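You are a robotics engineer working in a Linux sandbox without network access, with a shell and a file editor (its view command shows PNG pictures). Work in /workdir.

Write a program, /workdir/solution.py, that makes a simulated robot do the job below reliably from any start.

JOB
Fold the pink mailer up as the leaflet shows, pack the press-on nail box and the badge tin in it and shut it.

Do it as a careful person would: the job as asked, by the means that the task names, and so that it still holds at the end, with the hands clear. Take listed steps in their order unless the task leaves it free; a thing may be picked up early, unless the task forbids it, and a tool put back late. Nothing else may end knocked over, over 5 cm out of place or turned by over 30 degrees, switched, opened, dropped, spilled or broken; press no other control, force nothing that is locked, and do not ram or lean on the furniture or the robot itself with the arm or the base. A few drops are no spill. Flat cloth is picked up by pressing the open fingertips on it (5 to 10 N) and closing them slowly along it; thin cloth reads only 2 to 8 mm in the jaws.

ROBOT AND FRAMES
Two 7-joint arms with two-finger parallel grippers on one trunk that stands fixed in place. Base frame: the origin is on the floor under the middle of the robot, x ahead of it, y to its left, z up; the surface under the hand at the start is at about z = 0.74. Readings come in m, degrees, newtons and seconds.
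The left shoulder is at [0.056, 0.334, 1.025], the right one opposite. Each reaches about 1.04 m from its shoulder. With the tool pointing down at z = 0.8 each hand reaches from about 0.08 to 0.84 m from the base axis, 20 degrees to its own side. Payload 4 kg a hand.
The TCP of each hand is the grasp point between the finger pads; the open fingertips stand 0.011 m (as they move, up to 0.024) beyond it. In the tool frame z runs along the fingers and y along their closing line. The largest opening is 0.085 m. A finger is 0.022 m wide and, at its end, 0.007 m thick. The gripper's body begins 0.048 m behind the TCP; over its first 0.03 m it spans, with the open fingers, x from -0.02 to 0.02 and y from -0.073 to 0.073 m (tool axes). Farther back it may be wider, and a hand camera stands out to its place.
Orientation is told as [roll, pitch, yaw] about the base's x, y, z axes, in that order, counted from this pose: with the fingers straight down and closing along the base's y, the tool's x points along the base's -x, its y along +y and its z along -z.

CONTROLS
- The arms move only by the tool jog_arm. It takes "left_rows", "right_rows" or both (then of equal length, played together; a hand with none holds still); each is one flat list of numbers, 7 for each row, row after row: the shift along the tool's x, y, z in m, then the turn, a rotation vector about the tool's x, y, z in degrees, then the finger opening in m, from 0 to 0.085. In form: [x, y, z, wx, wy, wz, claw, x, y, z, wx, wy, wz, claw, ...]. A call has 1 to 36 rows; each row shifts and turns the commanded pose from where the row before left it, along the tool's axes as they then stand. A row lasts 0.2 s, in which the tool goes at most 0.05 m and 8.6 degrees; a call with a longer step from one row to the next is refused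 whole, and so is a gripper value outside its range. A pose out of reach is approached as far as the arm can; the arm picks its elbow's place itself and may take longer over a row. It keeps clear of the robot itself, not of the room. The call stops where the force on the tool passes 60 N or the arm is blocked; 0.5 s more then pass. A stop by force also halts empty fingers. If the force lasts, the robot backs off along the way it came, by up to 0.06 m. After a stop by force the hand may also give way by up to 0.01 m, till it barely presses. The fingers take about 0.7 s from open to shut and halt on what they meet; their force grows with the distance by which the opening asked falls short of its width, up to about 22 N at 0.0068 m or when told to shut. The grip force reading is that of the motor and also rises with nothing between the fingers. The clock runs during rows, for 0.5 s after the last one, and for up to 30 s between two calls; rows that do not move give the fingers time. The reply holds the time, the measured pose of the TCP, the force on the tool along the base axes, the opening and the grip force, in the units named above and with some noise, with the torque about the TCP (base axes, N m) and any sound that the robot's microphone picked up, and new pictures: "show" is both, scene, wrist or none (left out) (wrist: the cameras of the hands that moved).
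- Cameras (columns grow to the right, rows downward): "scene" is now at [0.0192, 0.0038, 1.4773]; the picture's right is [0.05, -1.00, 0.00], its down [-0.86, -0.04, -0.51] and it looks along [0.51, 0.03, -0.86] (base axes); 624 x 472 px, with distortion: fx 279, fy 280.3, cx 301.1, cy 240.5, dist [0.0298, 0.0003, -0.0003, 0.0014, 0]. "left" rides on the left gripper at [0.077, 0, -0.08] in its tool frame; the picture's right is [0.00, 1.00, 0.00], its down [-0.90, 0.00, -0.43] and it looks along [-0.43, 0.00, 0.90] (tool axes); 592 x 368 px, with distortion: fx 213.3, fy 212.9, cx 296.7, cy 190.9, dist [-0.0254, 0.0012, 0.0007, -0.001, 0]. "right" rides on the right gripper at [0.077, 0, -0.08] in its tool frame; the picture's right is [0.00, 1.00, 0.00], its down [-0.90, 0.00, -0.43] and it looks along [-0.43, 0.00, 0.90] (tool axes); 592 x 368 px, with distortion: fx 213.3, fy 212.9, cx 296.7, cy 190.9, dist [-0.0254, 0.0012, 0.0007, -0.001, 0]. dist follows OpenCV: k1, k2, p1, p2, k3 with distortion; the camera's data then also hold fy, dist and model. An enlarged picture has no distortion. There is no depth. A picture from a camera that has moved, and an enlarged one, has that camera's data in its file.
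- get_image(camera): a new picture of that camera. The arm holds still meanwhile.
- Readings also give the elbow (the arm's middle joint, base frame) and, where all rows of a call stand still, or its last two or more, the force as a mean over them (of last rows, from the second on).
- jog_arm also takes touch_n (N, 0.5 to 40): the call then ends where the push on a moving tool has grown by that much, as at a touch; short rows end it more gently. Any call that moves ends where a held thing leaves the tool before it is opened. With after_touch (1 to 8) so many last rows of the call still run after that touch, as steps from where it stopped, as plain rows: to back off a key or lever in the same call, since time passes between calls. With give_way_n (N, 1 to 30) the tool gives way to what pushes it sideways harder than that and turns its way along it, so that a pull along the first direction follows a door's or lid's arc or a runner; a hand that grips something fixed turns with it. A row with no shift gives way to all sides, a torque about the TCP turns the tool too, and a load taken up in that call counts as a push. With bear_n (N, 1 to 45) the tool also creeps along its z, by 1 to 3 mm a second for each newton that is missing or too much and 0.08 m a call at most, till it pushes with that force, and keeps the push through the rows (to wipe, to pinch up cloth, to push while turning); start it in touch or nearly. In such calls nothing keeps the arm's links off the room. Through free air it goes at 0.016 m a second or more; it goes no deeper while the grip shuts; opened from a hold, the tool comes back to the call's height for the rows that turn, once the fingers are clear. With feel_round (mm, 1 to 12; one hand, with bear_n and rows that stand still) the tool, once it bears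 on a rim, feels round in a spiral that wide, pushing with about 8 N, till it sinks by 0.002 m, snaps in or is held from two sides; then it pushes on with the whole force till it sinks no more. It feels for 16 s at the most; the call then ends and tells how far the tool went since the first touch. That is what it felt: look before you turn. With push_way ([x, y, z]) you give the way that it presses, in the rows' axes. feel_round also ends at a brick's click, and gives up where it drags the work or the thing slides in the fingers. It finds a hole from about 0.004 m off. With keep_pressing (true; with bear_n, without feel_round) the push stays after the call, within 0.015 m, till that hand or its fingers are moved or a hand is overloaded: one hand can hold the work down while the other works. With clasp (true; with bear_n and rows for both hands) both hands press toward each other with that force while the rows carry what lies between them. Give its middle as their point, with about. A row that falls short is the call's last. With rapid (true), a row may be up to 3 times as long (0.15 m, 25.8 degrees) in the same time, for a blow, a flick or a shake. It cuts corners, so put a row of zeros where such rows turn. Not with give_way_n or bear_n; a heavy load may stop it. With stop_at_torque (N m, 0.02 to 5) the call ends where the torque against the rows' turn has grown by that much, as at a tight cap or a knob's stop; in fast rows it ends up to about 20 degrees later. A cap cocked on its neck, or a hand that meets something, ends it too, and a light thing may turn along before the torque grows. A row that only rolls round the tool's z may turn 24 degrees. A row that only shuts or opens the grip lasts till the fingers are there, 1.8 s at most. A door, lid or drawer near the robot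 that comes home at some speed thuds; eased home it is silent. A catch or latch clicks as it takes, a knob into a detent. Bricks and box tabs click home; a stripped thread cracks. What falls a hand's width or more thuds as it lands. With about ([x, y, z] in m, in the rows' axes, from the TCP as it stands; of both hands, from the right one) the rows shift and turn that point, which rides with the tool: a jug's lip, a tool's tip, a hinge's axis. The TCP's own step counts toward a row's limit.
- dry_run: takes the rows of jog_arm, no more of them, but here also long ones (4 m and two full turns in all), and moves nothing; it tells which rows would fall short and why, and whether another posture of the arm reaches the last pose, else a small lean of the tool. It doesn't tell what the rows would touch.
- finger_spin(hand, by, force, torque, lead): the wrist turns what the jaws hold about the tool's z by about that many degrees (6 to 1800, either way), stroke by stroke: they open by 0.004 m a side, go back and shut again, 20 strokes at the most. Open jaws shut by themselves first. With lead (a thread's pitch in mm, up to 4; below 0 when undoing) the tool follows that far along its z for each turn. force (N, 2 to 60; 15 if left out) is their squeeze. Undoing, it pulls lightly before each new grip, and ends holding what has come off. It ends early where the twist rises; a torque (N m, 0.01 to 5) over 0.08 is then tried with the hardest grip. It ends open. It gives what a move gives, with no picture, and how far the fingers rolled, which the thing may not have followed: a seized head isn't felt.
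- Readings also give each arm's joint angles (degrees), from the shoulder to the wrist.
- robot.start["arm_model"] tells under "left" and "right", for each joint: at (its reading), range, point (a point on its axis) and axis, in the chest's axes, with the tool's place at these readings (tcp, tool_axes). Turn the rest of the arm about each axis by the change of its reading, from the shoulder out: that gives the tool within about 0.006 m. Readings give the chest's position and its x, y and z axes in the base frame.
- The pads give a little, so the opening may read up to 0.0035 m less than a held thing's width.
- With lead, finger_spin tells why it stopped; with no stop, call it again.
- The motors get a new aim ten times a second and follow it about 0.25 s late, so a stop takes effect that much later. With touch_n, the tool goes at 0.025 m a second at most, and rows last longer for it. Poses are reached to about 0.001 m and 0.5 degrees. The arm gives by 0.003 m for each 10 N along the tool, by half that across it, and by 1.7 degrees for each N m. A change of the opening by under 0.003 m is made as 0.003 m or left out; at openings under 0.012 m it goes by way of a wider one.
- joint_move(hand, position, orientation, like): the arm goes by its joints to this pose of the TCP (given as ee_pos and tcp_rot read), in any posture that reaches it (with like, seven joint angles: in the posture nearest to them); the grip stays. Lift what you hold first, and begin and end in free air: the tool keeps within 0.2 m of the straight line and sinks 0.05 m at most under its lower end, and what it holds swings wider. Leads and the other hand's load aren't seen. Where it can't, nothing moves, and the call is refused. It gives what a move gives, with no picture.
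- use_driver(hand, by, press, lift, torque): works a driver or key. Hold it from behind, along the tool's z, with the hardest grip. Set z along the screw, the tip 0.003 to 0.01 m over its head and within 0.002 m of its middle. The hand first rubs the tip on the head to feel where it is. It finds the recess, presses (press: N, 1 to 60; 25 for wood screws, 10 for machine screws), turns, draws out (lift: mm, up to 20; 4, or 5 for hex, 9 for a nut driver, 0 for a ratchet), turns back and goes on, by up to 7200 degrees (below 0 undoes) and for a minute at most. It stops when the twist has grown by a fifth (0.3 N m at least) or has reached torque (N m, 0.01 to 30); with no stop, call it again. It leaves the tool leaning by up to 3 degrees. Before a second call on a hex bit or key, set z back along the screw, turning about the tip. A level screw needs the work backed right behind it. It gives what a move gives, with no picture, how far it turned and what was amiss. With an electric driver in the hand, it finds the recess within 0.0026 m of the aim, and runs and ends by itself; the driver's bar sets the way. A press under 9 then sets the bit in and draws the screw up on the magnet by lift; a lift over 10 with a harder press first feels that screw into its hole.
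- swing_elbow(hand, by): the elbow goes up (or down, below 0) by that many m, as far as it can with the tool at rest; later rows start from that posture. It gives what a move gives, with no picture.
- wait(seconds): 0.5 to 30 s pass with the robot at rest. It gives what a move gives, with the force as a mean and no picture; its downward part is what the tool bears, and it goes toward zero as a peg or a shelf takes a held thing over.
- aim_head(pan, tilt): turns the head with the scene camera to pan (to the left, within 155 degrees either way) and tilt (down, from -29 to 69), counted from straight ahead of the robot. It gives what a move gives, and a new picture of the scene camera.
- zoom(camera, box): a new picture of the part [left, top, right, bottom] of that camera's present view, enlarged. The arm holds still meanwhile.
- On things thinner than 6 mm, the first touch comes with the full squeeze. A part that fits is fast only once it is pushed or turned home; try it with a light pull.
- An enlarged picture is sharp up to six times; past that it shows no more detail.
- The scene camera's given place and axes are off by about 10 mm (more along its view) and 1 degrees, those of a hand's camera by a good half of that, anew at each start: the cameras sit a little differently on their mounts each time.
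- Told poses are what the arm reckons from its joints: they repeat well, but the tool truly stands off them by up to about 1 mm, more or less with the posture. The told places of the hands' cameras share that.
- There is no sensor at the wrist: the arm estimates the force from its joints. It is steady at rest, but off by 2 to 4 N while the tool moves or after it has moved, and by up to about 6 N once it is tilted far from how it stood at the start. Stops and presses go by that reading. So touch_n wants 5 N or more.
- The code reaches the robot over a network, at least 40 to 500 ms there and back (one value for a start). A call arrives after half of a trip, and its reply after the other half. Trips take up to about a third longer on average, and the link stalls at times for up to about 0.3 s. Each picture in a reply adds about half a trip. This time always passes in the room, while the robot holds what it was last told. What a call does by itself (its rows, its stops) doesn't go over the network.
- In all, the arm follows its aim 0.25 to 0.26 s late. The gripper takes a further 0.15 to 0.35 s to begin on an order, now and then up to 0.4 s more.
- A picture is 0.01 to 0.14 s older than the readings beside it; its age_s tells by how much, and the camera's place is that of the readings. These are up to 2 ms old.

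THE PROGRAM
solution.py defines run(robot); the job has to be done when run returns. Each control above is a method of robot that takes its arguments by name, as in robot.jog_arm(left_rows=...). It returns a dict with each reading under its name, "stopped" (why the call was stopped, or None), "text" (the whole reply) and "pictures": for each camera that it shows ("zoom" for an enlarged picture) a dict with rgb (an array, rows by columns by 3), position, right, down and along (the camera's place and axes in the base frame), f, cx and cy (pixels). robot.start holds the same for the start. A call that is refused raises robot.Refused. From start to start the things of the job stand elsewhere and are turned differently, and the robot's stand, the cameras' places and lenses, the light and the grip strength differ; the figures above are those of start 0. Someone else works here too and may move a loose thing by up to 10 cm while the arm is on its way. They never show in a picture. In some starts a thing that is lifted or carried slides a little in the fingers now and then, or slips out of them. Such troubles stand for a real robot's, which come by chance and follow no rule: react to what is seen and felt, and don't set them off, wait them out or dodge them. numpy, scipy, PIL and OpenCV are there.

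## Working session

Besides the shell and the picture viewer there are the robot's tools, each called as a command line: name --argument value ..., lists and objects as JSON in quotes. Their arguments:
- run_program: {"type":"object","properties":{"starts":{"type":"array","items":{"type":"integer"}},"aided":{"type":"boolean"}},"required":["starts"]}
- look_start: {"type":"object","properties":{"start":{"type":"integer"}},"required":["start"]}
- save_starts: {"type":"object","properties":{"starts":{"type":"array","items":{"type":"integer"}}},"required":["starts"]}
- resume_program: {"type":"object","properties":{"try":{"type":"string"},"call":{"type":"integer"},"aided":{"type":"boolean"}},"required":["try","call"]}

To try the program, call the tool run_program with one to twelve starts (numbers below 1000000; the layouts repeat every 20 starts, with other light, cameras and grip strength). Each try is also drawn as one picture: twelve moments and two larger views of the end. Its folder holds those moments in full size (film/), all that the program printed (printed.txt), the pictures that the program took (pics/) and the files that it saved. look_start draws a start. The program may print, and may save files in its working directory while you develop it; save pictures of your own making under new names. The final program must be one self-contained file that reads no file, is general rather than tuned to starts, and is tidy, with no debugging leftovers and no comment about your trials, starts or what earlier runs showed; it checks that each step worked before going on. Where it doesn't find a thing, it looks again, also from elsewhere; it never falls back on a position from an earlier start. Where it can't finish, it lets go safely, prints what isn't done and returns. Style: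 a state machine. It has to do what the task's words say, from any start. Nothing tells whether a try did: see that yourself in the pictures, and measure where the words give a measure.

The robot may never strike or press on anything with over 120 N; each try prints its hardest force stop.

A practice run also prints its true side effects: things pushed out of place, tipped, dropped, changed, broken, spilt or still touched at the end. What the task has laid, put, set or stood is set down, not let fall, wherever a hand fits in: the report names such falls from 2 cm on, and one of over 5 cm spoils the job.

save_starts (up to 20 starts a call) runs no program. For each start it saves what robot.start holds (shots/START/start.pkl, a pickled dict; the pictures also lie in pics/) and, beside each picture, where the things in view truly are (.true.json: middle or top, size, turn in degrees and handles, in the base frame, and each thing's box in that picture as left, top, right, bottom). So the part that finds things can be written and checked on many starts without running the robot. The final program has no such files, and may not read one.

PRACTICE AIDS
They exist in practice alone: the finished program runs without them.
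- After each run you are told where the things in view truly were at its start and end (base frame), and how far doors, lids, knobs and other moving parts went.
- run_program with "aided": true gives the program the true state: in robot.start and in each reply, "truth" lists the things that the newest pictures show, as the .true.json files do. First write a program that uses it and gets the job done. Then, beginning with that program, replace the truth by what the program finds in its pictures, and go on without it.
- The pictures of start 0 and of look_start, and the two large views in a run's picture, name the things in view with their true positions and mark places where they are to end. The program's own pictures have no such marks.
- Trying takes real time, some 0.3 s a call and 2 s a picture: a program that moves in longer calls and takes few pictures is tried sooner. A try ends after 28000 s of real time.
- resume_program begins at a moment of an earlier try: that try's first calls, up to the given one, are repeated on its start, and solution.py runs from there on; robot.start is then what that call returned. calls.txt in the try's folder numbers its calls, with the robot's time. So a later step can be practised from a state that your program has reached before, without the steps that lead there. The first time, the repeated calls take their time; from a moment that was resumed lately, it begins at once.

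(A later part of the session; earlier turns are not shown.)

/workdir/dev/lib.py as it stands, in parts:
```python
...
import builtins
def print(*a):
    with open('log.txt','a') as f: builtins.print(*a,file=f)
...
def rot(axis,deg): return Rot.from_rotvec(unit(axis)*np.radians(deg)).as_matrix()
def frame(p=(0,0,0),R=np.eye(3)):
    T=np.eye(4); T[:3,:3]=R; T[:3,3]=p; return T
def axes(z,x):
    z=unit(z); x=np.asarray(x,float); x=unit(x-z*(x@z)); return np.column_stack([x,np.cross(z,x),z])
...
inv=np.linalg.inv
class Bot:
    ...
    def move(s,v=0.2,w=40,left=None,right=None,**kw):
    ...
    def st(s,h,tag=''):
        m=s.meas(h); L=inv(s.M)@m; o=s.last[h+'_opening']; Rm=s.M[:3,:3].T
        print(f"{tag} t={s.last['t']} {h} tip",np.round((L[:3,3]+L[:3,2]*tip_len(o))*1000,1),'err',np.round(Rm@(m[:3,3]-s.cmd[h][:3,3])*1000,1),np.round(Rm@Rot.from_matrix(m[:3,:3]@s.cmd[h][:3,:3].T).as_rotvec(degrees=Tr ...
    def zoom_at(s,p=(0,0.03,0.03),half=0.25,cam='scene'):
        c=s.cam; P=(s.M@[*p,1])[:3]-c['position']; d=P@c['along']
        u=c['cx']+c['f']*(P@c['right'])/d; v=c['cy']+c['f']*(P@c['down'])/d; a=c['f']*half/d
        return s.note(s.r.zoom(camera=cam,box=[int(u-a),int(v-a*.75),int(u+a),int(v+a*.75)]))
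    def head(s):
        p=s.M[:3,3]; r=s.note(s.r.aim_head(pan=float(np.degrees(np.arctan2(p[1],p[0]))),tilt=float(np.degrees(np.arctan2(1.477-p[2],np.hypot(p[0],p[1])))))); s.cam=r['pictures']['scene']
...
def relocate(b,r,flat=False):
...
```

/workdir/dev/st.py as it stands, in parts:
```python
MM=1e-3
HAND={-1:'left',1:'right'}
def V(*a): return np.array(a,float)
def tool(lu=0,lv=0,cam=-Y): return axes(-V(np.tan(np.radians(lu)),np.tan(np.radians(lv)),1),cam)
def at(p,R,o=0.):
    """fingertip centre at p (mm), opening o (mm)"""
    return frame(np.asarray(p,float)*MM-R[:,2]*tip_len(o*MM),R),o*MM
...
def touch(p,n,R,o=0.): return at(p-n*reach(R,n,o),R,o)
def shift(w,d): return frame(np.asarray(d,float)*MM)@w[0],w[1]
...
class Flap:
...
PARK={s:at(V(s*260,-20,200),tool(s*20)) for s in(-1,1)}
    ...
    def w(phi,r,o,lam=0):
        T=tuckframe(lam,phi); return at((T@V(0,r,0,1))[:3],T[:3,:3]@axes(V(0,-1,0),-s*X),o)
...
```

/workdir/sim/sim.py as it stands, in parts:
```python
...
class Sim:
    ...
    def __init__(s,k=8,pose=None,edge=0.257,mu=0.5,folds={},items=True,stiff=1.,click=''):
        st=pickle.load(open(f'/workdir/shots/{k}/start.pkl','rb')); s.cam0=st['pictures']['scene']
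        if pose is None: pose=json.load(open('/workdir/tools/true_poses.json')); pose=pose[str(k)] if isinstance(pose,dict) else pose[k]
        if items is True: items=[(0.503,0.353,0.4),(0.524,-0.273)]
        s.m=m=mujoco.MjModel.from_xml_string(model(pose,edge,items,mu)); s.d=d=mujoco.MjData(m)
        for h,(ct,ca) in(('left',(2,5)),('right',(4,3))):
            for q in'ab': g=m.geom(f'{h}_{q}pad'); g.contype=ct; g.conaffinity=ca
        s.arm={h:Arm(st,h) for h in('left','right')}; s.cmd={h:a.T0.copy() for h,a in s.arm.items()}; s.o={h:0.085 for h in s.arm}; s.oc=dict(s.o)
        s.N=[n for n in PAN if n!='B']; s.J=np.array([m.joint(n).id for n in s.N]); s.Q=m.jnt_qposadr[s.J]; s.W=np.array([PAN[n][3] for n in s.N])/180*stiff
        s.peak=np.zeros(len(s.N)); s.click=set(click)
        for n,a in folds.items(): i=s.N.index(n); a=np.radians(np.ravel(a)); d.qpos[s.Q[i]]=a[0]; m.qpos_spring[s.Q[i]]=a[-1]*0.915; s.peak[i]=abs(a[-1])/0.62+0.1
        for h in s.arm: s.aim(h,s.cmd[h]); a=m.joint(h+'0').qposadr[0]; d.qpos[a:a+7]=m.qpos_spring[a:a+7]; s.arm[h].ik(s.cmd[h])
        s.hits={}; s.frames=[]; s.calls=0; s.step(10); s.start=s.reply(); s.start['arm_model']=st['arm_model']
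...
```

View /workdir/pics/m.png

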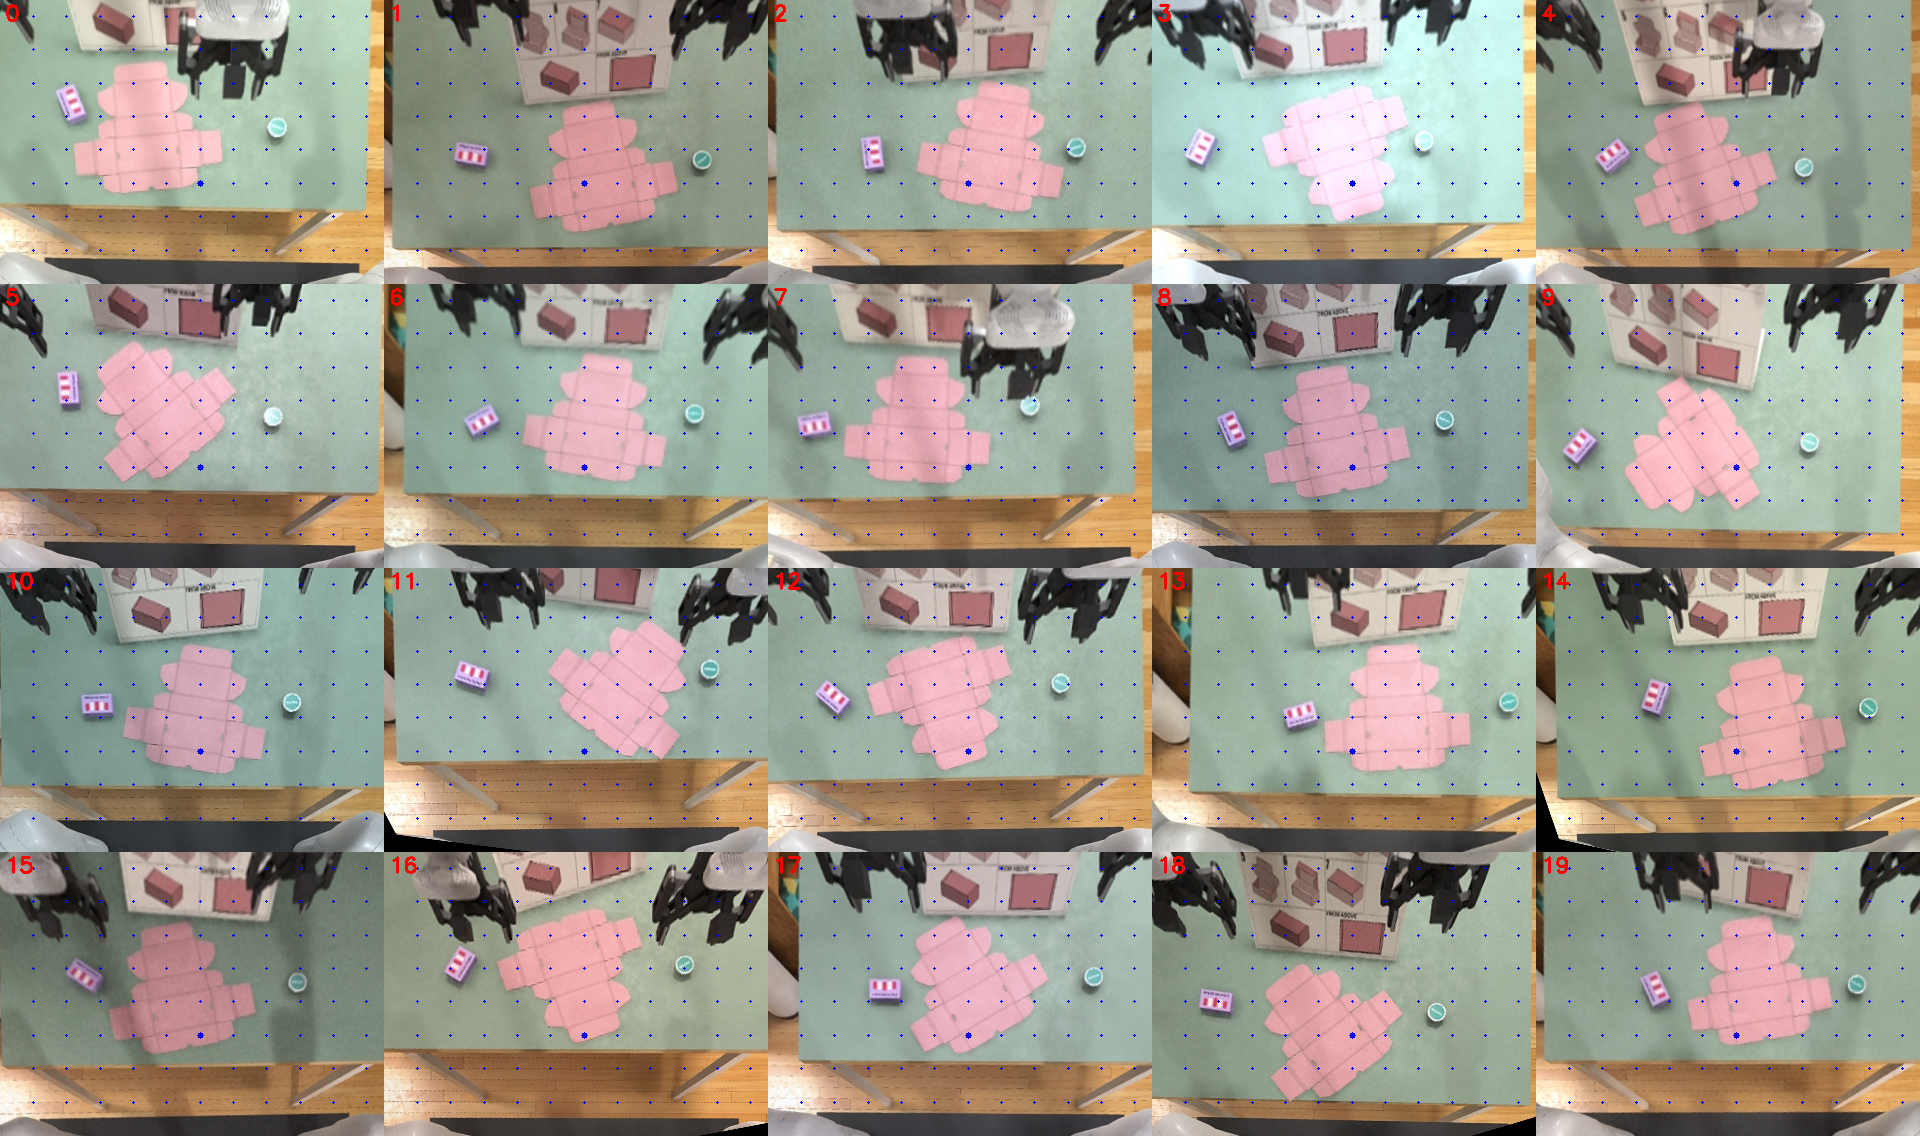

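```bash
cd /workdir; sed -n '/^def run/,$p' runs/003_start15/solution.py | head -24 | cut -c1-220; cat runs/003_start15/log.txt runs/003_start15/printed.txt 2>/dev/null | head -30 | cut -c1-170
```

```text
def run(robot):
    b=Bot(robot); 
    b.move(left=[frame([0.45,0.35,1.0],DOWN)],right=[frame([0.45,-0.3,1.0],DOWN)])
    b.st('left'); b.st('right')
    b.M=true_frame(15); b.head(); b.look()
    # outline pictures with the camera looking straight down
    Rl=rot(X,-25.5)@axes(-Z,-Y)
    for c in ([0,0.07,0.33],):
        b.go('left',[frame(np.array(c)-Rl@[0.077,0,-0.08]+[0,0.1,0],Rl)]); b.st('left')
        b.show(b.note(robot.get_image(camera='left')))
        for box in ([130,0,300,106],[290,0,460,106],[130,80,300,186],[290,80,460,186],[200,150,390,270]):
            b.show(robot.zoom(camera='left',box=box))
    # touch semantics
    Rr=axes(-Z,-Y)
    b.move(left=[frame([-0.3,0,0.2],Rr),0.],right=[tip([0.27,-0.05,0.01],Rr),0.]); b.st('right')
    b.go('right',[tip([0.27,-0.05,-0.005],Rr)],v=0.01,touch_n=5); b.st('right','touch'); print(b.last['text'])
    b.go('right',[0.,0.]); b.st('right','zero')
    b.go('right',[tip([0.27,-0.05,0.005],Rr)]); b.st('right','up')
    for z in (0.002,0.001,0,-0.001,-0.002,-0.003,-0.003,-0.003,-0.004,0.0,0.002,0.1):
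        b.go('right',[tip([0.27,-0.05,z],Rr)]); b.st('right',str(z))
    # gripper geometry pictures
    b.M=np.eye(4); c=b.cam
    P=c['position']+0.55*c['along']
    for R in (axes(-c['right'],c['along']),axes(-c['right'],-c['down'])):
   !! None ["left joints allow a turn about the tool's z of: [60.0, -360.0]", "right joints allow a turn about the tool's z of: [360.0, -70.0]"]
 t=1.5 left tip [450.3 349.8 989.2] err [ 0.3 -0.2  0.1] [-0.1 -0.1  0.1] F [-0.5 -1.6  0.2] o 0.0852
 t=1.5 right tip [ 449.2 -300.8  988.9] err [-0.8 -0.8 -0.2] [0.1 0.  0. ] F [-0.1  1.4  0.2] o 0.0852
LOOK  2.6 BW=-0 LBE=0 LFE=-0 LIW=-0 LLW=0 LOW=-0 LWT=-0 RBE=0 RFE=-0 RIW=-0 ROW=-0 RWT=-0 (array([ 0., -0.,  1.]), -80.0, 0)
   !! None ['left hand out of reach, approached as far as the arm can: row 8 (row 8: joint 6 at its end (1 is at the shoulder); short by 0.013 m and 1.0 degrees)', "left 
 t=6.4 left tip [-73.9 159.9 221.9] err [-73.8 -41.5   7.6] [ 6.1 -0.7 -2.5] F [ 0.3 -1.9  0.6] o 0.0852
LOOK  6.4 BW=-0 L=-0 LBE=0 LIW=-0 LLW=0 LOW=-0 LWT=-0 RBE=0 RIW=-0 RLW=0 TF=-0 (array([ 0., -0.,  1.]), -80.0, 0)
LOOK  6.4 BW=-0 L=-0 LBE=0 LIW=-0 LLW=0 LOW=-0 LWT=-0 RBE=0 RIW=-0 RLW=0 TF=-0 (array([ 0., -0.,  1.]), -80.0, 0)
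LOOK  6.4 BW=-0 L=-0 LBE=0 LIW=-0 LLW=0 LOW=-0 LWT=-0 RBE=0 RIW=-0 RLW=0 TF=-0 (array([ 0., -0.,  1.]), -80.0, 0)
LOOK  6.4 BW=-0 L=-0 LBE=0 LIW=-0 LLW=0 LOW=-0 LWT=-0 RBE=0 RIW=-0 RLW=0 TF=-0 (array([ 0., -0.,  1.]), -80.0, 0)
LOOK  6.4 BW=-0 L=-0 LBE=0 LIW=-0 LLW=0 LOW=-0 LWT=-0 RBE=0 RIW=-0 RLW=0 TF=-0 (array([ 0., -0.,  1.]), -80.0, 0)
LOOK  6.4 BW=-0 L=-0 LBE=0 LIW=-0 LLW=0 LOW=-0 LWT=-0 RBE=0 RIW=-0 RLW=0 TF=-0 (array([ 0., -0.,  1.]), -80.0, 0)
   !! None ["left joints allow a turn about the tool's z of: [70.0, -360.0]", "right joints allow a turn about the tool's z of: [360.0, -60.0]"]
 t=12.2 right tip [270.4 -50.9  10.8] err [ 0.3 -0.8  0.8] [-0.1 -0.1  0.1] F [-0.2 -0.2  0.3] o 0.0
   !! stopped in row 7 (right hand): the force on the tool changed by as much as was asked; the commanded pose now lies on the row's line, as far along as the tool got ["
touch t=14.3 right tip [270.1 -50.4  -0.4] err [0. 0. 0.] [0. 0. 0.] F [ 0.1 -1.7  2. ] o 0.0
t: 14.3
left_ee_pos: [0.382, 0.4036, 0.9232]
left_tcp_rot: [-0.4, -6.2, 8.0]
left_contact_force: [-2.0, -1.5, -0.3]
left_ft_torque: [0.21, -0.24, -0.01]
left_opening: 0.0
left_grasp_force: 28.7
left_joint angles: [-46.0, 11.7, -36.9, 122.3, 9.5, 42.4, 175.4]
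left_elbow: [0.1119, 0.3931, 1.438]
right_ee_pos: [0.4737, -0.2426, 0.7638]
right_tcp_rot: [-0.1, 0.1, 10.4]
right_contact_force: [-1.7, -0.4, 2.0]
right_ft_torque: [0.12, -0.15, 0.15]
right_opening: 0.0
```

```bash
cd /workdir; cat > dev/e16.py <<'E'
def run(robot):
    b=Bot(robot); t=b.T['pink mailer']; b.M=frame([*t['centre'][:2],0.74],rot(Z,t['yaw']))
    b.move(left=[PARK[-1]],right=[PARK[1]]); b.head(); relocate(b,b.zoom_at(),True)
    def drag(tag,W,D,depth,v=0.06):
        W={HAND[s]:w for s,w in W.items()}; M0=b.M
        b.move(**{h:[shift(w,[0,0,50]),shift(w,[0,0,5])] for h,w in W.items()}); b.move(v=0.04,**{h:[shift(w,[0,0,-depth])] for h,w in W.items()})
        way=[frame(V(D[0],D[1],0)*MM*f,rot(Z,D[2]*f)) for f in np.linspace(0,1,13)[1:]]
        b.move(v=0.2,**{h:[(T@shift(w,[0,0,-depth])[0],w[1]) for T in way] for h,w in W.items()})
        for h in W: b.st(h)
        b.move(**{h:[shift(w,[0,0,50])] for h,w in W.items()}); relocate(b,b.zoom_at(),True); L=inv(M0)@b.M
        print('DRAG',tag,D,'->',np.round(L[:2,3]/MM,1),round(np.degrees(np.arctan2(L[1,0],L[0,0])),1))
    one={1:at(V(0,0,2.8),tool())}
    drag('one4',one,(0,-40,0),4); drag('one8',one,(0,-30,0),8)
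    two={s:touch(V(s*122,0,2.8),-Z,tool(s*15)) for s in(-1,1)}
    drag('two4',two,(0,0,20),4); drag('two8',two,(0,0,-20),8)
    drag('ow',{1:at(V(122,0,2.8),tool(0,0,-X),85)},(0,0,-15),5)
E
cat dev/lib.py dev/st.py dev/e16.py > solution.py
```

```text
(no output)
```

run_program --starts '[15,2,10,39]' --aided true

```text
start 15: the program ran to its end; ended at 41 s after 28 calls; force stops 0; side effects: none; picture: runs/029_start15/film.png
truly, at the start (base frame, m): pink mailer middle [0.475, 0.032, 0.741], turned -80.0 degrees; press-on nail box middle [0.577, 0.316, 0.749], turned -125.0 degrees; pink mailer inside top [0.479, 0.033, 0.743], turned -80.0 degrees; badge tin middle [0.549, -0.309, 0.749], turned -94.0 degrees; pink mailer left inner wall middle [0.442, 0.215, 0.741], turned to -0.0 degrees (shut 90.0, open 0.0); pink mailer left wall top middle [0.448, 0.185, 0.741], turned to -0.0 degrees (shut 90.0, open 0.0); pink mailer left back ear middle [0.533, 0.157, 0.741], turned to 0.0 degrees (shut 90.0, open 0.0); pink mailer left outer wall middle [0.453, 0.153, 0.741], turned to -0.0 degrees (shut 90.0, open 0.0); pink mailer right inner wall middle [0.508, -0.151, 0.741], turned to -0.0 degrees (shut 90.0, open 0.0); pink mailer right wall top middle [0.503, -0.12, 0.741], turned to -0.0 degrees (shut 90.0, open 0.0); pink mailer left lid wing middle [0.614, 0.162, 0.741], turned to 0.0 degrees (shut 90.0, open 0.0); pink mailer right outer wall middle [0.497, -0.088, 0.741], turned to -0.0 degrees (shut 90.0, open 0.0); pink mailer left front ear middle [0.377, 0.129, 0.741], turned to -0.0 degrees (shut 90.0, open 0.0); pink mailer right back ear middle [0.573, -0.064, 0.741], turned to 0.0 degrees (shut 90.0, open 0.0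); pink mailer right front ear middle [0.418, -0.093, 0.741], turned to -0.0 degrees (shut 90.0, open 0.0); pink mailer back wall middle [0.555, 0.047, 0.741], turned to -0.0 degrees (shut 90.0, open 0.0)
truly, at the end (base frame, m): pink mailer middle [0.429, 0.024, 0.741], turned -91.0 degrees; press-on nail box middle [0.577, 0.316, 0.749], turned -125.0 degrees; pink mailer inside top [0.433, 0.024, 0.743], turned -91.0 degrees; badge tin middle [0.549, -0.309, 0.749], turned -94.0 degrees; pink mailer right outer wall middle [0.427, -0.098, 0.742], turned to 0.0 degrees (shut 90.0, open 0.0); pink mailer right wall top middle [0.426, -0.131, 0.742], turned to 0.1 degrees (shut 90.0, open 0.0); pink mailer left front ear middle [0.353, 0.138, 0.742], turned to 0.0 degrees (shut 90.0, open 0.0); pink mailer right back ear middle [0.506, -0.09, 0.742], turned to 0.0 degrees (shut 90.0, open 0.0); pink mailer right inner wall middle [0.425, -0.162, 0.742], turned to -0.0 degrees (shut 90.0, open 0.0); pink mailer left outer wall middle [0.432, 0.147, 0.742], turned to 0.0 degrees (shut 90.0, open 0.0); pink mailer left wall top middle [0.433, 0.179, 0.742], turned to 0.2 degrees (shut 90.0, open 0.0); pink mailer right front ear middle [0.348, -0.086, 0.742], turned to 0.0 degrees (shut 90.0, open 0.0); pink mailer left inner wall middle [0.433, 0.211, 0.742], turned to -0.0 degrees (shut 90.0, open 0.0); pink mailer front wall middle [0.349, 0.026, 0.742], turned to 0.0 degrees (shut 90.0, open 0.0); pink mailer back wall middle [0.51, 0.023, 0.741], turned to -0.0 degrees (shut 90.0, open 0.0); pink mailer right lid wing middle [0.587, -0.082, 0.742], turned to 0.0 degrees (shut 90.0, open 0.0)
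truly, parts that move: pink mailer left inner wall turns from 90 (shut) to 0 (open) degrees: -0 at the start, -0 to -0 on the way, -0 at the end; pink mailer left wall top turns from 90 (shut) to 0 (open) degrees: -0 at the start, -0 to 0.2 on the way, 0.2 at the end; pink mailer left back ear turns from 90 (shut) to 0 (open) degrees: 0 at the start, 0 to 0 on the way, 0 at the end; pink mailer left outer wall turns from 90 (shut) to 0 (open) degrees: -0 at the start, -0 to -0 on the way, 0 at the end; pink mailer right inner wall turns from 90 (shut) to 0 (open) degrees: -0 at the start, -0 to -0 on the way, -0 at the end; pink mailer right wall top turns from 90 (shut) to 0 (open) degrees: -0 at the start, -0 to 0.1 on the way, 0.1 at the end; pink mailer left lid wing turns from 90 (shut) to 0 (open) degrees: 0 at the start, 0 to 0 on the way, 0 at the end; pink mailer right outer wall turns from 90 (shut) to 0 (open) degrees: -0 at the start, -0 to -0 on the way, 0 at the end

start 2: the program ran to its end; ended at 50 s after 28 calls; force stops 0; side effects: none; picture: runs/029_start2/film.png
truly, at the start (base frame, m): pink mailer middle [0.445, -0.069, 0.741], turned -101.0 degrees; press-on nail box middle [0.49, 0.276, 0.749], turned 7.0 degrees; pink mailer inside top [0.449, -0.07, 0.743], turned -101.0 degrees; badge tin middle [0.501, -0.319, 0.749], turned -73.0 degrees; pink mailer left wall top middle [0.474, 0.083, 0.741], turned to -0.0 degrees (shut 90.0, open 0.0); pink mailer left inner wall middle [0.48, 0.114, 0.741], turned to -0.0 degrees (shut 90.0, open 0.0); pink mailer left outer wall middle [0.468, 0.052, 0.741], turned to -0.0 degrees (shut 90.0, open 0.0); pink mailer left front ear middle [0.388, 0.056, 0.741],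 turned to -0.0 degrees (shut 90.0, open 0.0); pink mailer right inner wall middle [0.41, -0.252, 0.741], turned to -0.0 degrees (shut 90.0, open 0.0); pink mailer left back ear middle [0.544, 0.027, 0.741], turned to 0.0 degrees (shut 90.0, open 0.0); pink mailer right wall top middle [0.416, -0.221, 0.741], turned to -0.0 degrees (shut 90.0, open 0.0); pink mailer right back ear middle [0.502, -0.194, 0.741], turned to 0.0 degrees (shut 90.0, open 0.0); pink mailer right outer wall middle [0.422, -0.189, 0.741], turned to -0.0 degrees (shut 90.0, open 0.0); pink mailer right lid wing middle [0.583, -0.2, 0.741], turned to 0.0 degrees (shut 90.0, open 0.0); pink mailer front wall middle [0.366, -0.054, 0.741], turned to 0.0 degrees (shut 90.0, open 0.0); pink mailer right front ear middle [0.346, -0.165, 0.741], turned to -0.0 degrees (shut 90.0, open 0.0)
truly, at the end (base frame, m): pink mailer middle [0.4, -0.056, 0.742], turned -112.0 degrees; press-on nail box middle [0.49, 0.276, 0.749], turned 7.0 degrees; pink mailer inside top [0.403, -0.058, 0.743], turned -112.0 degrees; badge tin middle [0.501, -0.319, 0.749], turned -73.0 degrees; pink mailer right outer wall middle [0.354, -0.17, 0.742], turned to 0.0 degrees (shut 90.0, open 0.0); pink mailer right wall top middle [0.342, -0.2, 0.742], turned to 0.1 degrees (shut 90.0, open 0.0); pink mailer left front ear middle [0.368, 0.078, 0.742], turned to 0.0 degrees (shut 90.0, open 0.0); pink mailer right back ear middle [0.431, -0.19, 0.742], turned to 0.0 degrees (shut 90.0, open 0.0); pink mailer right inner wall middle [0.33, -0.229, 0.742], turned to -0.0 degrees (shut 90.0, open 0.0); pink mailer left outer wall middle [0.445, 0.057, 0.742], turned to 0.0 degrees (shut 90.0, open 0.0); pink mailer left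 wall top middle [0.458, 0.087, 0.742], turned to 0.1 degrees (shut 90.0, open 0.0); pink mailer right front ear middle [0.284, -0.131, 0.742], turned to 0.0 degrees (shut 90.0, open 0.0); pink mailer left inner wall middle [0.469, 0.117, 0.742], turned to -0.0 degrees (shut 90.0, open 0.0); pink mailer front wall middle [0.325, -0.026, 0.742], turned to 0.0 degrees (shut 90.0, open 0.0); pink mailer back wall middle [0.474, -0.086, 0.741], turned to 0.0 degrees (shut 90.0, open 0.0); pink mailer right lid wing middle [0.509, -0.212, 0.742], turned to 0.0 degrees (shut 90.0, open 0.0)
truly, parts that move: pink mailer left wall top turns from 90 (shut) to 0 (open) degrees: -0 at the start, -0 to 0.1 on the way, 0.1 at the end; pink mailer left inner wall turns from 90 (shut) to 0 (open) degrees: -0 at the start, -0 to -0 on the way, -0 at the end; pink mailer left outer wall turns from 90 (shut) to 0 (open) degrees: -0 at the start, -0 to -0 on the way, 0 at the end; pink mailer left front ear turns from 90 (shut) to 0 (open) degrees: -0 at the start, -0 to -0 on the way, 0 at the end; pink mailer right inner wall turns from 90 (shut) to 0 (open) degrees: -0 at the start, -0 to -0 on the way, -0 at the end; pink mailer left back ear turns from 90 (shut) to 0 (open) degrees: 0 at the start, 0 to 0 on the way, 0 at the end; pink mailer right wall top turns from 90 (shut) to 0 (open) degrees: -0 at the start, -0 to 0.1 on the way, 0.1 at the end; pink mailer right back ear turns from 90 (shut) to 0 (open) degrees: 0 at the start, 0 to 0 on the way, 0 at the end

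start 10: the program ran to its end; ended at 44 s after 28 calls; force stops 0; side effects: none; picture: runs/029_start10/film.png
truly, at the start (base frame, m): pink mailer middle [0.43, 0.021, 0.741], turned -99.0 degrees; press-on nail box middle [0.508, 0.314, 0.749], turned -87.0 degrees; pink mailer inside top [0.434, 0.02, 0.743], turned -99.0 degrees; badge tin middle [0.512, -0.272, 0.749], turned -86.0 degrees; pink mailer left inner wall middle [0.46, 0.205, 0.741], turned to -0.0 degrees (shut 90.0, open 0.0); pink mailer left wall top middle [0.455, 0.174, 0.741], turned to -0.0 degrees (shut 90.0, open 0.0); pink mailer left outer wall middle [0.449, 0.142, 0.741], turned to -0.0 degrees (shut 90.0, open 0.0); pink mailer left back ear middle [0.526, 0.119, 0.741], turned to 0.0 degrees (shut 90.0, open 0.0); pink mailer left front ear middle [0.37, 0.144, 0.741], turned to -0.0 degrees (shut 90.0, open 0.0); pink mailer left lid wing middle [0.604, 0.097, 0.741], turned to 0.0 degrees (shut 90.0, open 0.0); pink mailer right inner wall middle [0.4, -0.163, 0.741], turned to -0.0 degrees (shut 90.0, open 0.0); pink mailer right back ear middle [0.49, -0.103, 0.741], turned to 0.0 degrees (shut 90.0, open 0.0); pink mailer right wall top middle [0.405, -0.132, 0.741], turned to -0.0 degrees (shut 90.0, open 0.0); pink mailer right lid wing middle [0.571, -0.107, 0.741], turned to 0.0 degrees (shut 90.0, open 0.0); pink mailer right outer wall middle [0.41, -0.1, 0.741], turned to -0.0 degrees (shut 90.0, open 0.0); pink mailer back wall middle [0.51, 0.008, 0.741], turned to -0.0 degrees (shut 90.0, open 0.0)
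truly, at the end (base frame, m): pink mailer middle [0.384, 0.032, 0.742], turned -112.0 degrees; press-on nail box middle [0.508, 0.314, 0.749], turned -87.0 degrees; pink mailer inside top [0.388, 0.03, 0.743], turned -112.0 degrees; badge tin middle [0.512, -0.272, 0.749], turned -86.0 degrees; pink mailer right outer wall middle [0.338, -0.082, 0.742], turned to -0.0 degrees (shut 90.0, open 0.0); pink mailer right wall top middle [0.326, -0.112, 0.742], turned to 0.1 degrees (shut 90.0, open 0.0); pink mailer left front ear middle [0.353, 0.166, 0.742], turned to 0.0 degrees (shut 90.0, open 0.0); pink mailer right back ear middle [0.415, -0.102, 0.742], turned to 0.0 degrees (shut 90.0, open 0.0); pink mailer right inner wall middle [0.314, -0.141, 0.742], turned to -0.0 degrees (shut 90.0, open 0.0); pink mailer left outer wall middle [0.43, 0.145, 0.742], turned to 0.0 degrees (shut 90.0, open 0.0); pink mailer left wall top middle [0.442, 0.175, 0.742], turned to 0.1 degrees (shut 90.0, open 0.0); pink mailer right front ear middle [0.268, -0.043, 0.742], turned to 0.0 degrees (shut 90.0, open 0.0); pink mailer left inner wall middle [0.454, 0.205, 0.742], turned to -0.0 degrees (shut 90.0, open 0.0); pink mailer front wall middle [0.31, 0.062, 0.742], turned to 0.0 degrees (shut 90.0, open 0.0); pink mailer back wall middle [0.459, 0.002, 0.741], turned to 0.0 degrees (shut 90.0, open 0.0); pink mailer right lid wing middle [0.493, -0.124, 0.742], turned to 0.0 degrees (shut 90.0, open 0.0)
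truly, parts that move: pink mailer left inner wall turns from 90 (shut) to 0 (open) degrees: -0 at the start, -0 to -0 on the way, -0 at the end; pink mailer left wall top turns from 90 (shut) to 0 (open) degrees: -0 at the start, -0 to 0.1 on the way, 0.1 at the end; pink mailer left outer wall turns from 90 (shut) to 0 (open) degrees: -0 at the start, -0 to -0 on the way, 0 at the end; pink mailer left back ear turns from 90 (shut) to 0 (open) degrees: 0 at the start, 0 to 0 on the way, 0 at the end; pink mailer left front ear turns from 90 (shut) to 0 (open) degrees: -0 at the start, -0 to -0 on the way, 0 at the end; pink mailer left lid wing turns from 90 (shut) to 0 (open) degrees: 0 at the start, 0 to 0 on the way, 0 at the end; pink mailer right inner wall turns from 90 (shut) to 0 (open) degrees: -0 at the start, -0 to -0 on the way, -0 at the end; pink mailer right back ear turns from 90 (shut) to 0 (open) degrees: 0 at the start, 0 to 0 on the way, 0 at the end

start 39: the program ran to its end; ended at 44 s after 28 calls; force stops 0; side effects: none; picture: runs/029_start39/film.png
truly, at the start (base frame, m): pink mailer middle [0.489, -0.08, 0.741], turned -81.0 degrees; press-on nail box middle [0.525, 0.231, 0.749], turned 25.0 degrees; pink mailer inside top [0.493, -0.08, 0.743], turned -81.0 degrees; badge tin middle [0.537, -0.366, 0.749], turned -118.0 degrees; pink mailer left inner wall middle [0.458, 0.103, 0.741], turned to -0.0 degrees (shut 90.0, open 0.0); pink mailer left wall top middle [0.463, 0.072, 0.741], turned to -0.0 degrees (shut 90.0, open 0.0); pink mailer left outer wall middle [0.468, 0.041, 0.741], turned to -0.0 degrees (shut 90.0, open 0.0); pink mailer left front ear middle [0.392, 0.018, 0.741], turned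 to -0.0 degrees (shut 90.0, open 0.0); pink mailer left back ear middle [0.548, 0.044, 0.741], turned to 0.0 degrees (shut 90.0, open 0.0); pink mailer right inner wall middle [0.519, -0.264, 0.741], turned to -0.0 degrees (shut 90.0, open 0.0); pink mailer right wall top middle [0.514, -0.233, 0.741], turned to -0.0 degrees (shut 90.0, open 0.0); pink mailer right front ear middle [0.429, -0.204, 0.741], turned to -0.0 degrees (shut 90.0, open 0.0); pink mailer right outer wall middle [0.509, -0.201, 0.741], turned to -0.0 degrees (shut 90.0, open 0.0); pink mailer right back ear middle [0.585, -0.178, 0.741], turned to 0.0 degrees (shut 90.0, open 0.0); pink mailer left lid wing middle [0.629, 0.048, 0.741], turned to 0.0 degrees (shut 90.0, open 0.0); pink mailer front wall middle [0.409, -0.093, 0.741], turned to 0.0 degrees (shut 90.0, open 0.0)
truly, at the end (base frame, m): pink mailer middle [0.442, -0.086, 0.742], turned -92.0 degrees; press-on nail box middle [0.525, 0.231, 0.749], turned 25.0 degrees; pink mailer inside top [0.446, -0.087, 0.743], turned -92.0 degrees; badge tin middle [0.537, -0.366, 0.749], turned -118.0 degrees; pink mailer right outer wall middle [0.437, -0.209, 0.742], turned to -0.0 degrees (shut 90.0, open 0.0); pink mailer right wall top middle [0.436, -0.241, 0.742], turned to 0.1 degrees (shut 90.0, open 0.0); pink mailer left front ear middle [0.368, 0.029, 0.742], turned to 0.0 degrees (shut 90.0, open 0.0); pink mailer right back ear middle [0.516, -0.202, 0.742], turned to 0.0 degrees (shut 90.0, open 0.0); pink mailer right inner wall middle [0.434, -0.273, 0.742], turned to -0.0 degrees (shut 90.0, open 0.0); pink mailer left outer wall middle [0.448, 0.036, 0.742], turned to 0.0 degrees (shut 90.0, open 0.0); pink mailer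 left wall top middle [0.449, 0.068, 0.742], turned to 0.1 degrees (shut 90.0, open 0.0); pink mailer right front ear middle [0.358, -0.195, 0.742], turned to 0.0 degrees (shut 90.0, open 0.0); pink mailer left inner wall middle [0.45, 0.1, 0.742], turned to -0.0 degrees (shut 90.0, open 0.0); pink mailer front wall middle [0.362, -0.083, 0.742], turned to 0.0 degrees (shut 90.0, open 0.0); pink mailer back wall middle [0.523, -0.09, 0.741], turned to -0.0 degrees (shut 90.0, open 0.0); pink mailer right lid wing middle [0.597, -0.196, 0.742], turned to 0.0 degrees (shut 90.0, open 0.0)
truly, parts that move: pink mailer left inner wall turns from 90 (shut) to 0 (open) degrees: -0 at the start, -0 to -0 on the way, -0 at the end; pink mailer left wall top turns from 90 (shut) to 0 (open) degrees: -0 at the start, -0 to 0.1 on the way, 0.1 at the end; pink mailer left outer wall turns from 90 (shut) to 0 (open) degrees: -0 at the start, -0 to -0 on the way, 0 at the end; pink mailer left front ear turns from 90 (shut) to 0 (open) degrees: -0 at the start, -0 to -0 on the way, 0 at the end; pink mailer left back ear turns from 90 (shut) to 0 (open) degrees: 0 at the start, 0 to 0 on the way, 0 at the end; pink mailer right inner wall turns from 90 (shut) to 0 (open) degrees: -0 at the start, -0 to -0 on the way, -0 at the end; pink mailer right wall top turns from 90 (shut) to 0 (open) degrees: -0 at the start, -0 to 0.1 on the way, 0.1 at the end; pink mailer right front ear turns from 90 (shut) to 0 (open) degrees: -0 at the start, -0 to -0 on the way, 0 at the end
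```

```bash
cd /workdir; for d in runs/029*; do echo $d; grep "DRAG\|!!" $d/log.txt | cut -c1-150; done
```

```text
runs/029_start10
DRAG one4 (0, -40, 0) -> [ -0.6 -30.3] -0.0
DRAG one8 (0, -30, 0) -> [ -2.3 -20.3] 0.2
DRAG two4 (0, 0, 20) -> [ 0.7 -0.2] 15.6
DRAG two8 (0, 0, -20) -> [0.  1.6] -15.5
DRAG ow (0, 0, -15) -> [-1.  2.] -13.2
runs/029_start15
DRAG one4 (0, -40, 0) -> [ -0.9 -29.4] 0.0
DRAG one8 (0, -30, 0) -> [ -0.7 -19. ] 0.1
DRAG two4 (0, 0, 20) -> [ 1.6 -1. ] 15.3
DRAG two8 (0, 0, -20) -> [1.  1.5] -14.8
DRAG ow (0, 0, -15) -> [-1.   1.2] -12.2
runs/029_start2
DRAG one4 (0, -40, 0) -> [ -1.3 -30.2] -0.1
DRAG one8 (0, -30, 0) -> [ -0.9 -21. ] 0.4
DRAG two4 (0, 0, 20) -> [-0.  1.] 15.3
DRAG two8 (0, 0, -20) -> [-0.1  1.4] -14.6
DRAG ow (0, 0, -15) -> [-1.1  2.1] -12.4
runs/029_start39
DRAG one4 (0, -40, 0) -> [ -0.4 -29.1] 0.2
DRAG one8 (0, -30, 0) -> [ -1.3 -20.5] 0.1
DRAG two4 (0, 0, 20) -> [0.8 0.4] 15.3
DRAG two8 (0, 0, -20) -> [0.4 1.6] -15.3
DRAG ow (0, 0, -15) -> [-0.5  0.8] -12.1
```

```bash
cd /workdir; python - <<'E'
import pickle,numpy as np
np.set_printoptions(precision=0,suppress=True,linewidth=200)
s=pickle.load(open('shots/8/start.pkl','rb'))
for h in('left','right'): print(h,s['arm_model'][h]['range'])
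J=np.r_[np.loadtxt('runs/026_start8/joints.txt'),np.loadtxt('runs/028_start8/joints.txt')]
print(J.min(0)); print(J.max(0))
for j in J[::9]: print(j)
print(np.loadtxt('runs/027_start48/joints.txt')[[0,1,5,6]])
E
```

```text
left [[-175.0, 175.0], [-126.0, 126.0], [-175.0, 175.0], [2.0, 145.0], [-175.0, 175.0], [-117.0, 117.0], [-175.0, 175.0]]
right [[-175.0, 175.0], [-126.0, 126.0], [-175.0, 175.0], [2.0, 145.0], [-175.0, 175.0], [-117.0, 117.0], [-175.0, 175.0]]
[  15.  -81.   21. -100.   30.  -12.  -13.  -41.  -57.   24.  -79.   72.  -22.  -13. -106.]
[521.  75.  93.  -5. 140.  71. 103. 160.  96.  83.  24. 140.  93.  80. 175.]
[ 15. -41.  21. -60. 112.  22.  59. 152.  29.  52.   1.  78. -21.  77. -29.]
[ 37.  75.  37. -10. 127.  67.  33.  33.   9.  66. -28.  78. -10.  68.  63.]
[ 70.  16.  68. -39.  55.  40.  67. 125. -53.  83. -50. 129.  -8.  12. 126.]
[106.  24.  73. -10.  41. -12. 103. -31. -53.  83. -50. 129.  -8.  12. 126.]
[146. -81.  29. -95. 124.  12.  53. 159.  30.  40. -10. 112.  18.  15. 126.]
[175. -28.  65. -51. 120.   4.  -2. 130.  30.  41.  -9. 112.  18.  13. 126.]
[205.  22.  43. -22. 112.  48.  17.  98.   3.  45. -30. 110.   6.  25. 151.]
[242.  22.  43. -22. 112.  48.  17.  98.  15.  39.   1. 114.  -0.  27.  78.]
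[269.  -9.  29. -45. 116.  34.  32. 122.  21.  43. -22. 112.  47.  18. 100.]
[294. -54.  76. -57. 111.   8.  31. 102.  21.  43. -22. 112.  47.  18. 100.]
[323.   9.  40. -41. 109.  49.  42. 101.  22.  43. -21. 112.  48.  17.  99.]
[347.  19.  44. -25. 112.  53.  19.  94.  24.  40. -16. 112.  35.  26. 113.]
[367.  28.  41. -16. 117.  62.  12.  80. -47.  25. -55. 107.   0.  56. 175.]
[398. -57.  36. -76. 108.  18.  58. 157.  29.  40. -14. 117.  61.  11.  82.]
[429. -12.  39. -19. 122.  71.  19.  88. -55.  35. -74. 107.  16.  58. 159.]
[456. -58.  37. -78. 108.  20.  58. 154.  35.  46. -22. 102.  51.  44.  91.]
[494. -30.  93. -78.  85.  35.  52. 158.  28.  37. -20.  86.  14.  59.  39.]
[[  0. 139. -47.  82.  90.  47.  95. 126. -16.  31. -53.  82.  25.  79. 142.]
 [  4. 106. -59.  66. 123.  44.  72. 114. -25.  30. -28.  95. -18.  64.  60.]
 [ 13. 176. -57.  96. 121.  64.  68.  57.  18.  79. -30.  39.  -4.  94.  62.]
 [ 14. 175. -60.  93. 121.  66.  70.  54.  18.  79. -30.  39.  -4.  94.  62.]]
```

```bash
cd /workdir; python - <<'E'
import pickle,numpy as np,sys
sys.path.insert(0,'sim'); from kin import *
np.set_printoptions(precision=2,suppress=True,linewidth=200)
for k in range(20):
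    s=pickle.load(open(f'shots/{k}/start.pkl','rb'))
    print(k,*[f"{np.round(s[h+'_joint angles']).astype(int)} {np.array(s[h+'_ee_pos'])}" for h in('left','right')])
print(s.keys()); print(s['arm_model']['left']['axis'],s['arm_model']['left']['point'])
s=pickle.load(open(f'shots/0/start.pkl','rb')); a=Arm(s,'left')
exec(open('dev/lib.py').read().replace('def print','def _p'))
for q1 in(-70,-50,-30):
    W=frame([0.38,0.42,0.995],axes([0,0,-1],[0,-1,0]))
    for i in range(60): a.q[0]+=0.3*(np.radians(q1)-a.q[0]); e=a.ik(W,30)
    print(np.degrees(a.q).round(),a.pts[3].round(2),e)
E
```

```text
0 [-46  54 -96  84  54  99 137] [0.51 0.36 1.02] [ 39  17  -5  82   2  81 135] [ 0.37 -0.03  1.07]
1 [ -3  30 -39  75  19  81 145] [0.52 0.16 1.03] [-22  33 -62  83  29  81 139] [ 0.5  -0.21  1.02]
2 [ 14  24 -27  81  11  78 139] [0.45 0.09 1.04] [-40  36 -82  88  35  87 138] [ 0.47 -0.28  1.05]
3 [-15  24 -41  88  16  74 153] [0.49 0.24 1.01] [  2  34 -39  72  21  80 141] [ 0.53 -0.13  1.02]
4 [-36  30 -62  87  26  79 153] [0.49 0.31 1.03] [ 20  26 -22  80  10  75 138] [ 0.46 -0.06  1.01]
5 [-50  39 -93  92  39  90 136] [0.44 0.32 1.05] [ 10  36 -31  70  18  79 141] [ 0.53 -0.1   1.  ]
6 [-11  30 -47  78  22  81 144] [0.51 0.19 1.04] [-37  38 -80  90  38  84 134] [ 0.48 -0.26  1.02]
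7 [117 -38  77  96  38  93 139] [0.42 0.35 1.07] [ 35  16 -10  85   3  79 135] [ 0.37 -0.05  1.06]
8 [-24  30 -56  90  25  74 145] [0.49 0.24 1.  ] [ -2  20 -40  85  13  80 142] [ 0.44 -0.14  1.06]
9 [  30   25   57   92  -22   75 -149] [0.48 0.4  1.01] [  9  21 -30  79  10  82 141] [ 0.45 -0.11  1.07]
10 [-29  29 -60  90  26  76 146] [0.48 0.26 1.01] [-24  31 -64  79  28  87 142] [ 0.49 -0.23  1.06]
11 [  5  31 -28  76  15  77 146] [0.52 0.14 1.01] [-23  28 -53  89  22  75 148] [ 0.49 -0.24  1.01]
12 [-37  25 -66  84  23  86 151] [0.46 0.28 1.08] [ -6  20 -44  84  13  82 141] [ 0.43 -0.15  1.07]
13 [  9  35 -30  71  17  78 142] [0.53 0.1  1.  ] [-47  33 -86  87  33  90 142] [ 0.45 -0.3   1.07]
14 [  5  32 -29  78  15  75 146] [0.52 0.14 0.99] [-40  36 -82  88  36  87 138] [ 0.47 -0.28  1.05]
15 [-22  31 -53  91  26  71 144] [0.49 0.23 0.98] [ -4  32 -41  79  20  77 143] [ 0.52 -0.17  1.01]
16 [-13  30 -44  88  22  70 145] [0.5  0.21 0.98] [-10  17 -45  89  12  79 144] [ 0.43 -0.17  1.06]
17 [  5  18 -30  82   9  83 145] [0.44 0.14 1.08] [-37  33 -78  84  33  88 140] [ 0.47 -0.27  1.06]
18 [-41  30 -72  93  29  78 145] [0.46 0.29 1.02] [ 14  22 -25  79   9  80 141] [ 0.45 -0.1   1.06]
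19 [ 10  36 -30  74  17  75 141] [0.53 0.1  0.98] [-41  36 -83  89  36  87 137] [ 0.46 -0.28  1.04]
dict_keys(['stopped', 'text', 't', 'left_ee_pos', 'left_tcp_rot', 'left_contact_force', 'left_ft_torque', 'left_opening', 'left_grasp_force', 'left_joint angles', 'left_elbow', 'right_ee_pos', 'right_tcp_rot', 'right_contact_force', 'right_ft_torque', 'right_opening', 'right_grasp_force', 'right_joint angles', 'right_elbow', 'chest position', 'chest axes', 'head pan, tilt', 'pictures', 'arm_model'])
[[0.0, 0.0, -1.0], [0.1702, 0.9854, 0.0], [0.5804, -0.1002, 0.8082], [0.54, 0.7902, -0.2898], [0.7487, -0.6083, -0.2635], [0.6304, 0.7763, -0.0006], [-0.0007, -0.0002, -1.0]] [[0.06, 0.33, -0.1284], [0.0609, 0.3353, 0.0], [0.1841, 0.3205, 0.17], [0.3028, 0.2944, 0.3419], [0.4554, 0.1626, 0.2888], [0.5346, 0.098, 0.2609], [0.5343, 0.0978, 0.0934]]
[-75.  36. -93. 108.  37.  78.  62.] [0.11 0.57 1.37] (np.float64(0.00011876625044721774), np.float64(0.00015845696085583805))
[ -61.   68. -122.  108.   57.  110.   30.] [0.24 0.68 1.19] (np.float64(1.367771032892512e-06), np.float64(7.309620158728322e-05))
[ -57.   72. -127.  108.   58.  117.   25.] [0.27 0.67 1.16] (np.float64(8.639185193072955e-05), np.float64(0.002932479960231669))
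```

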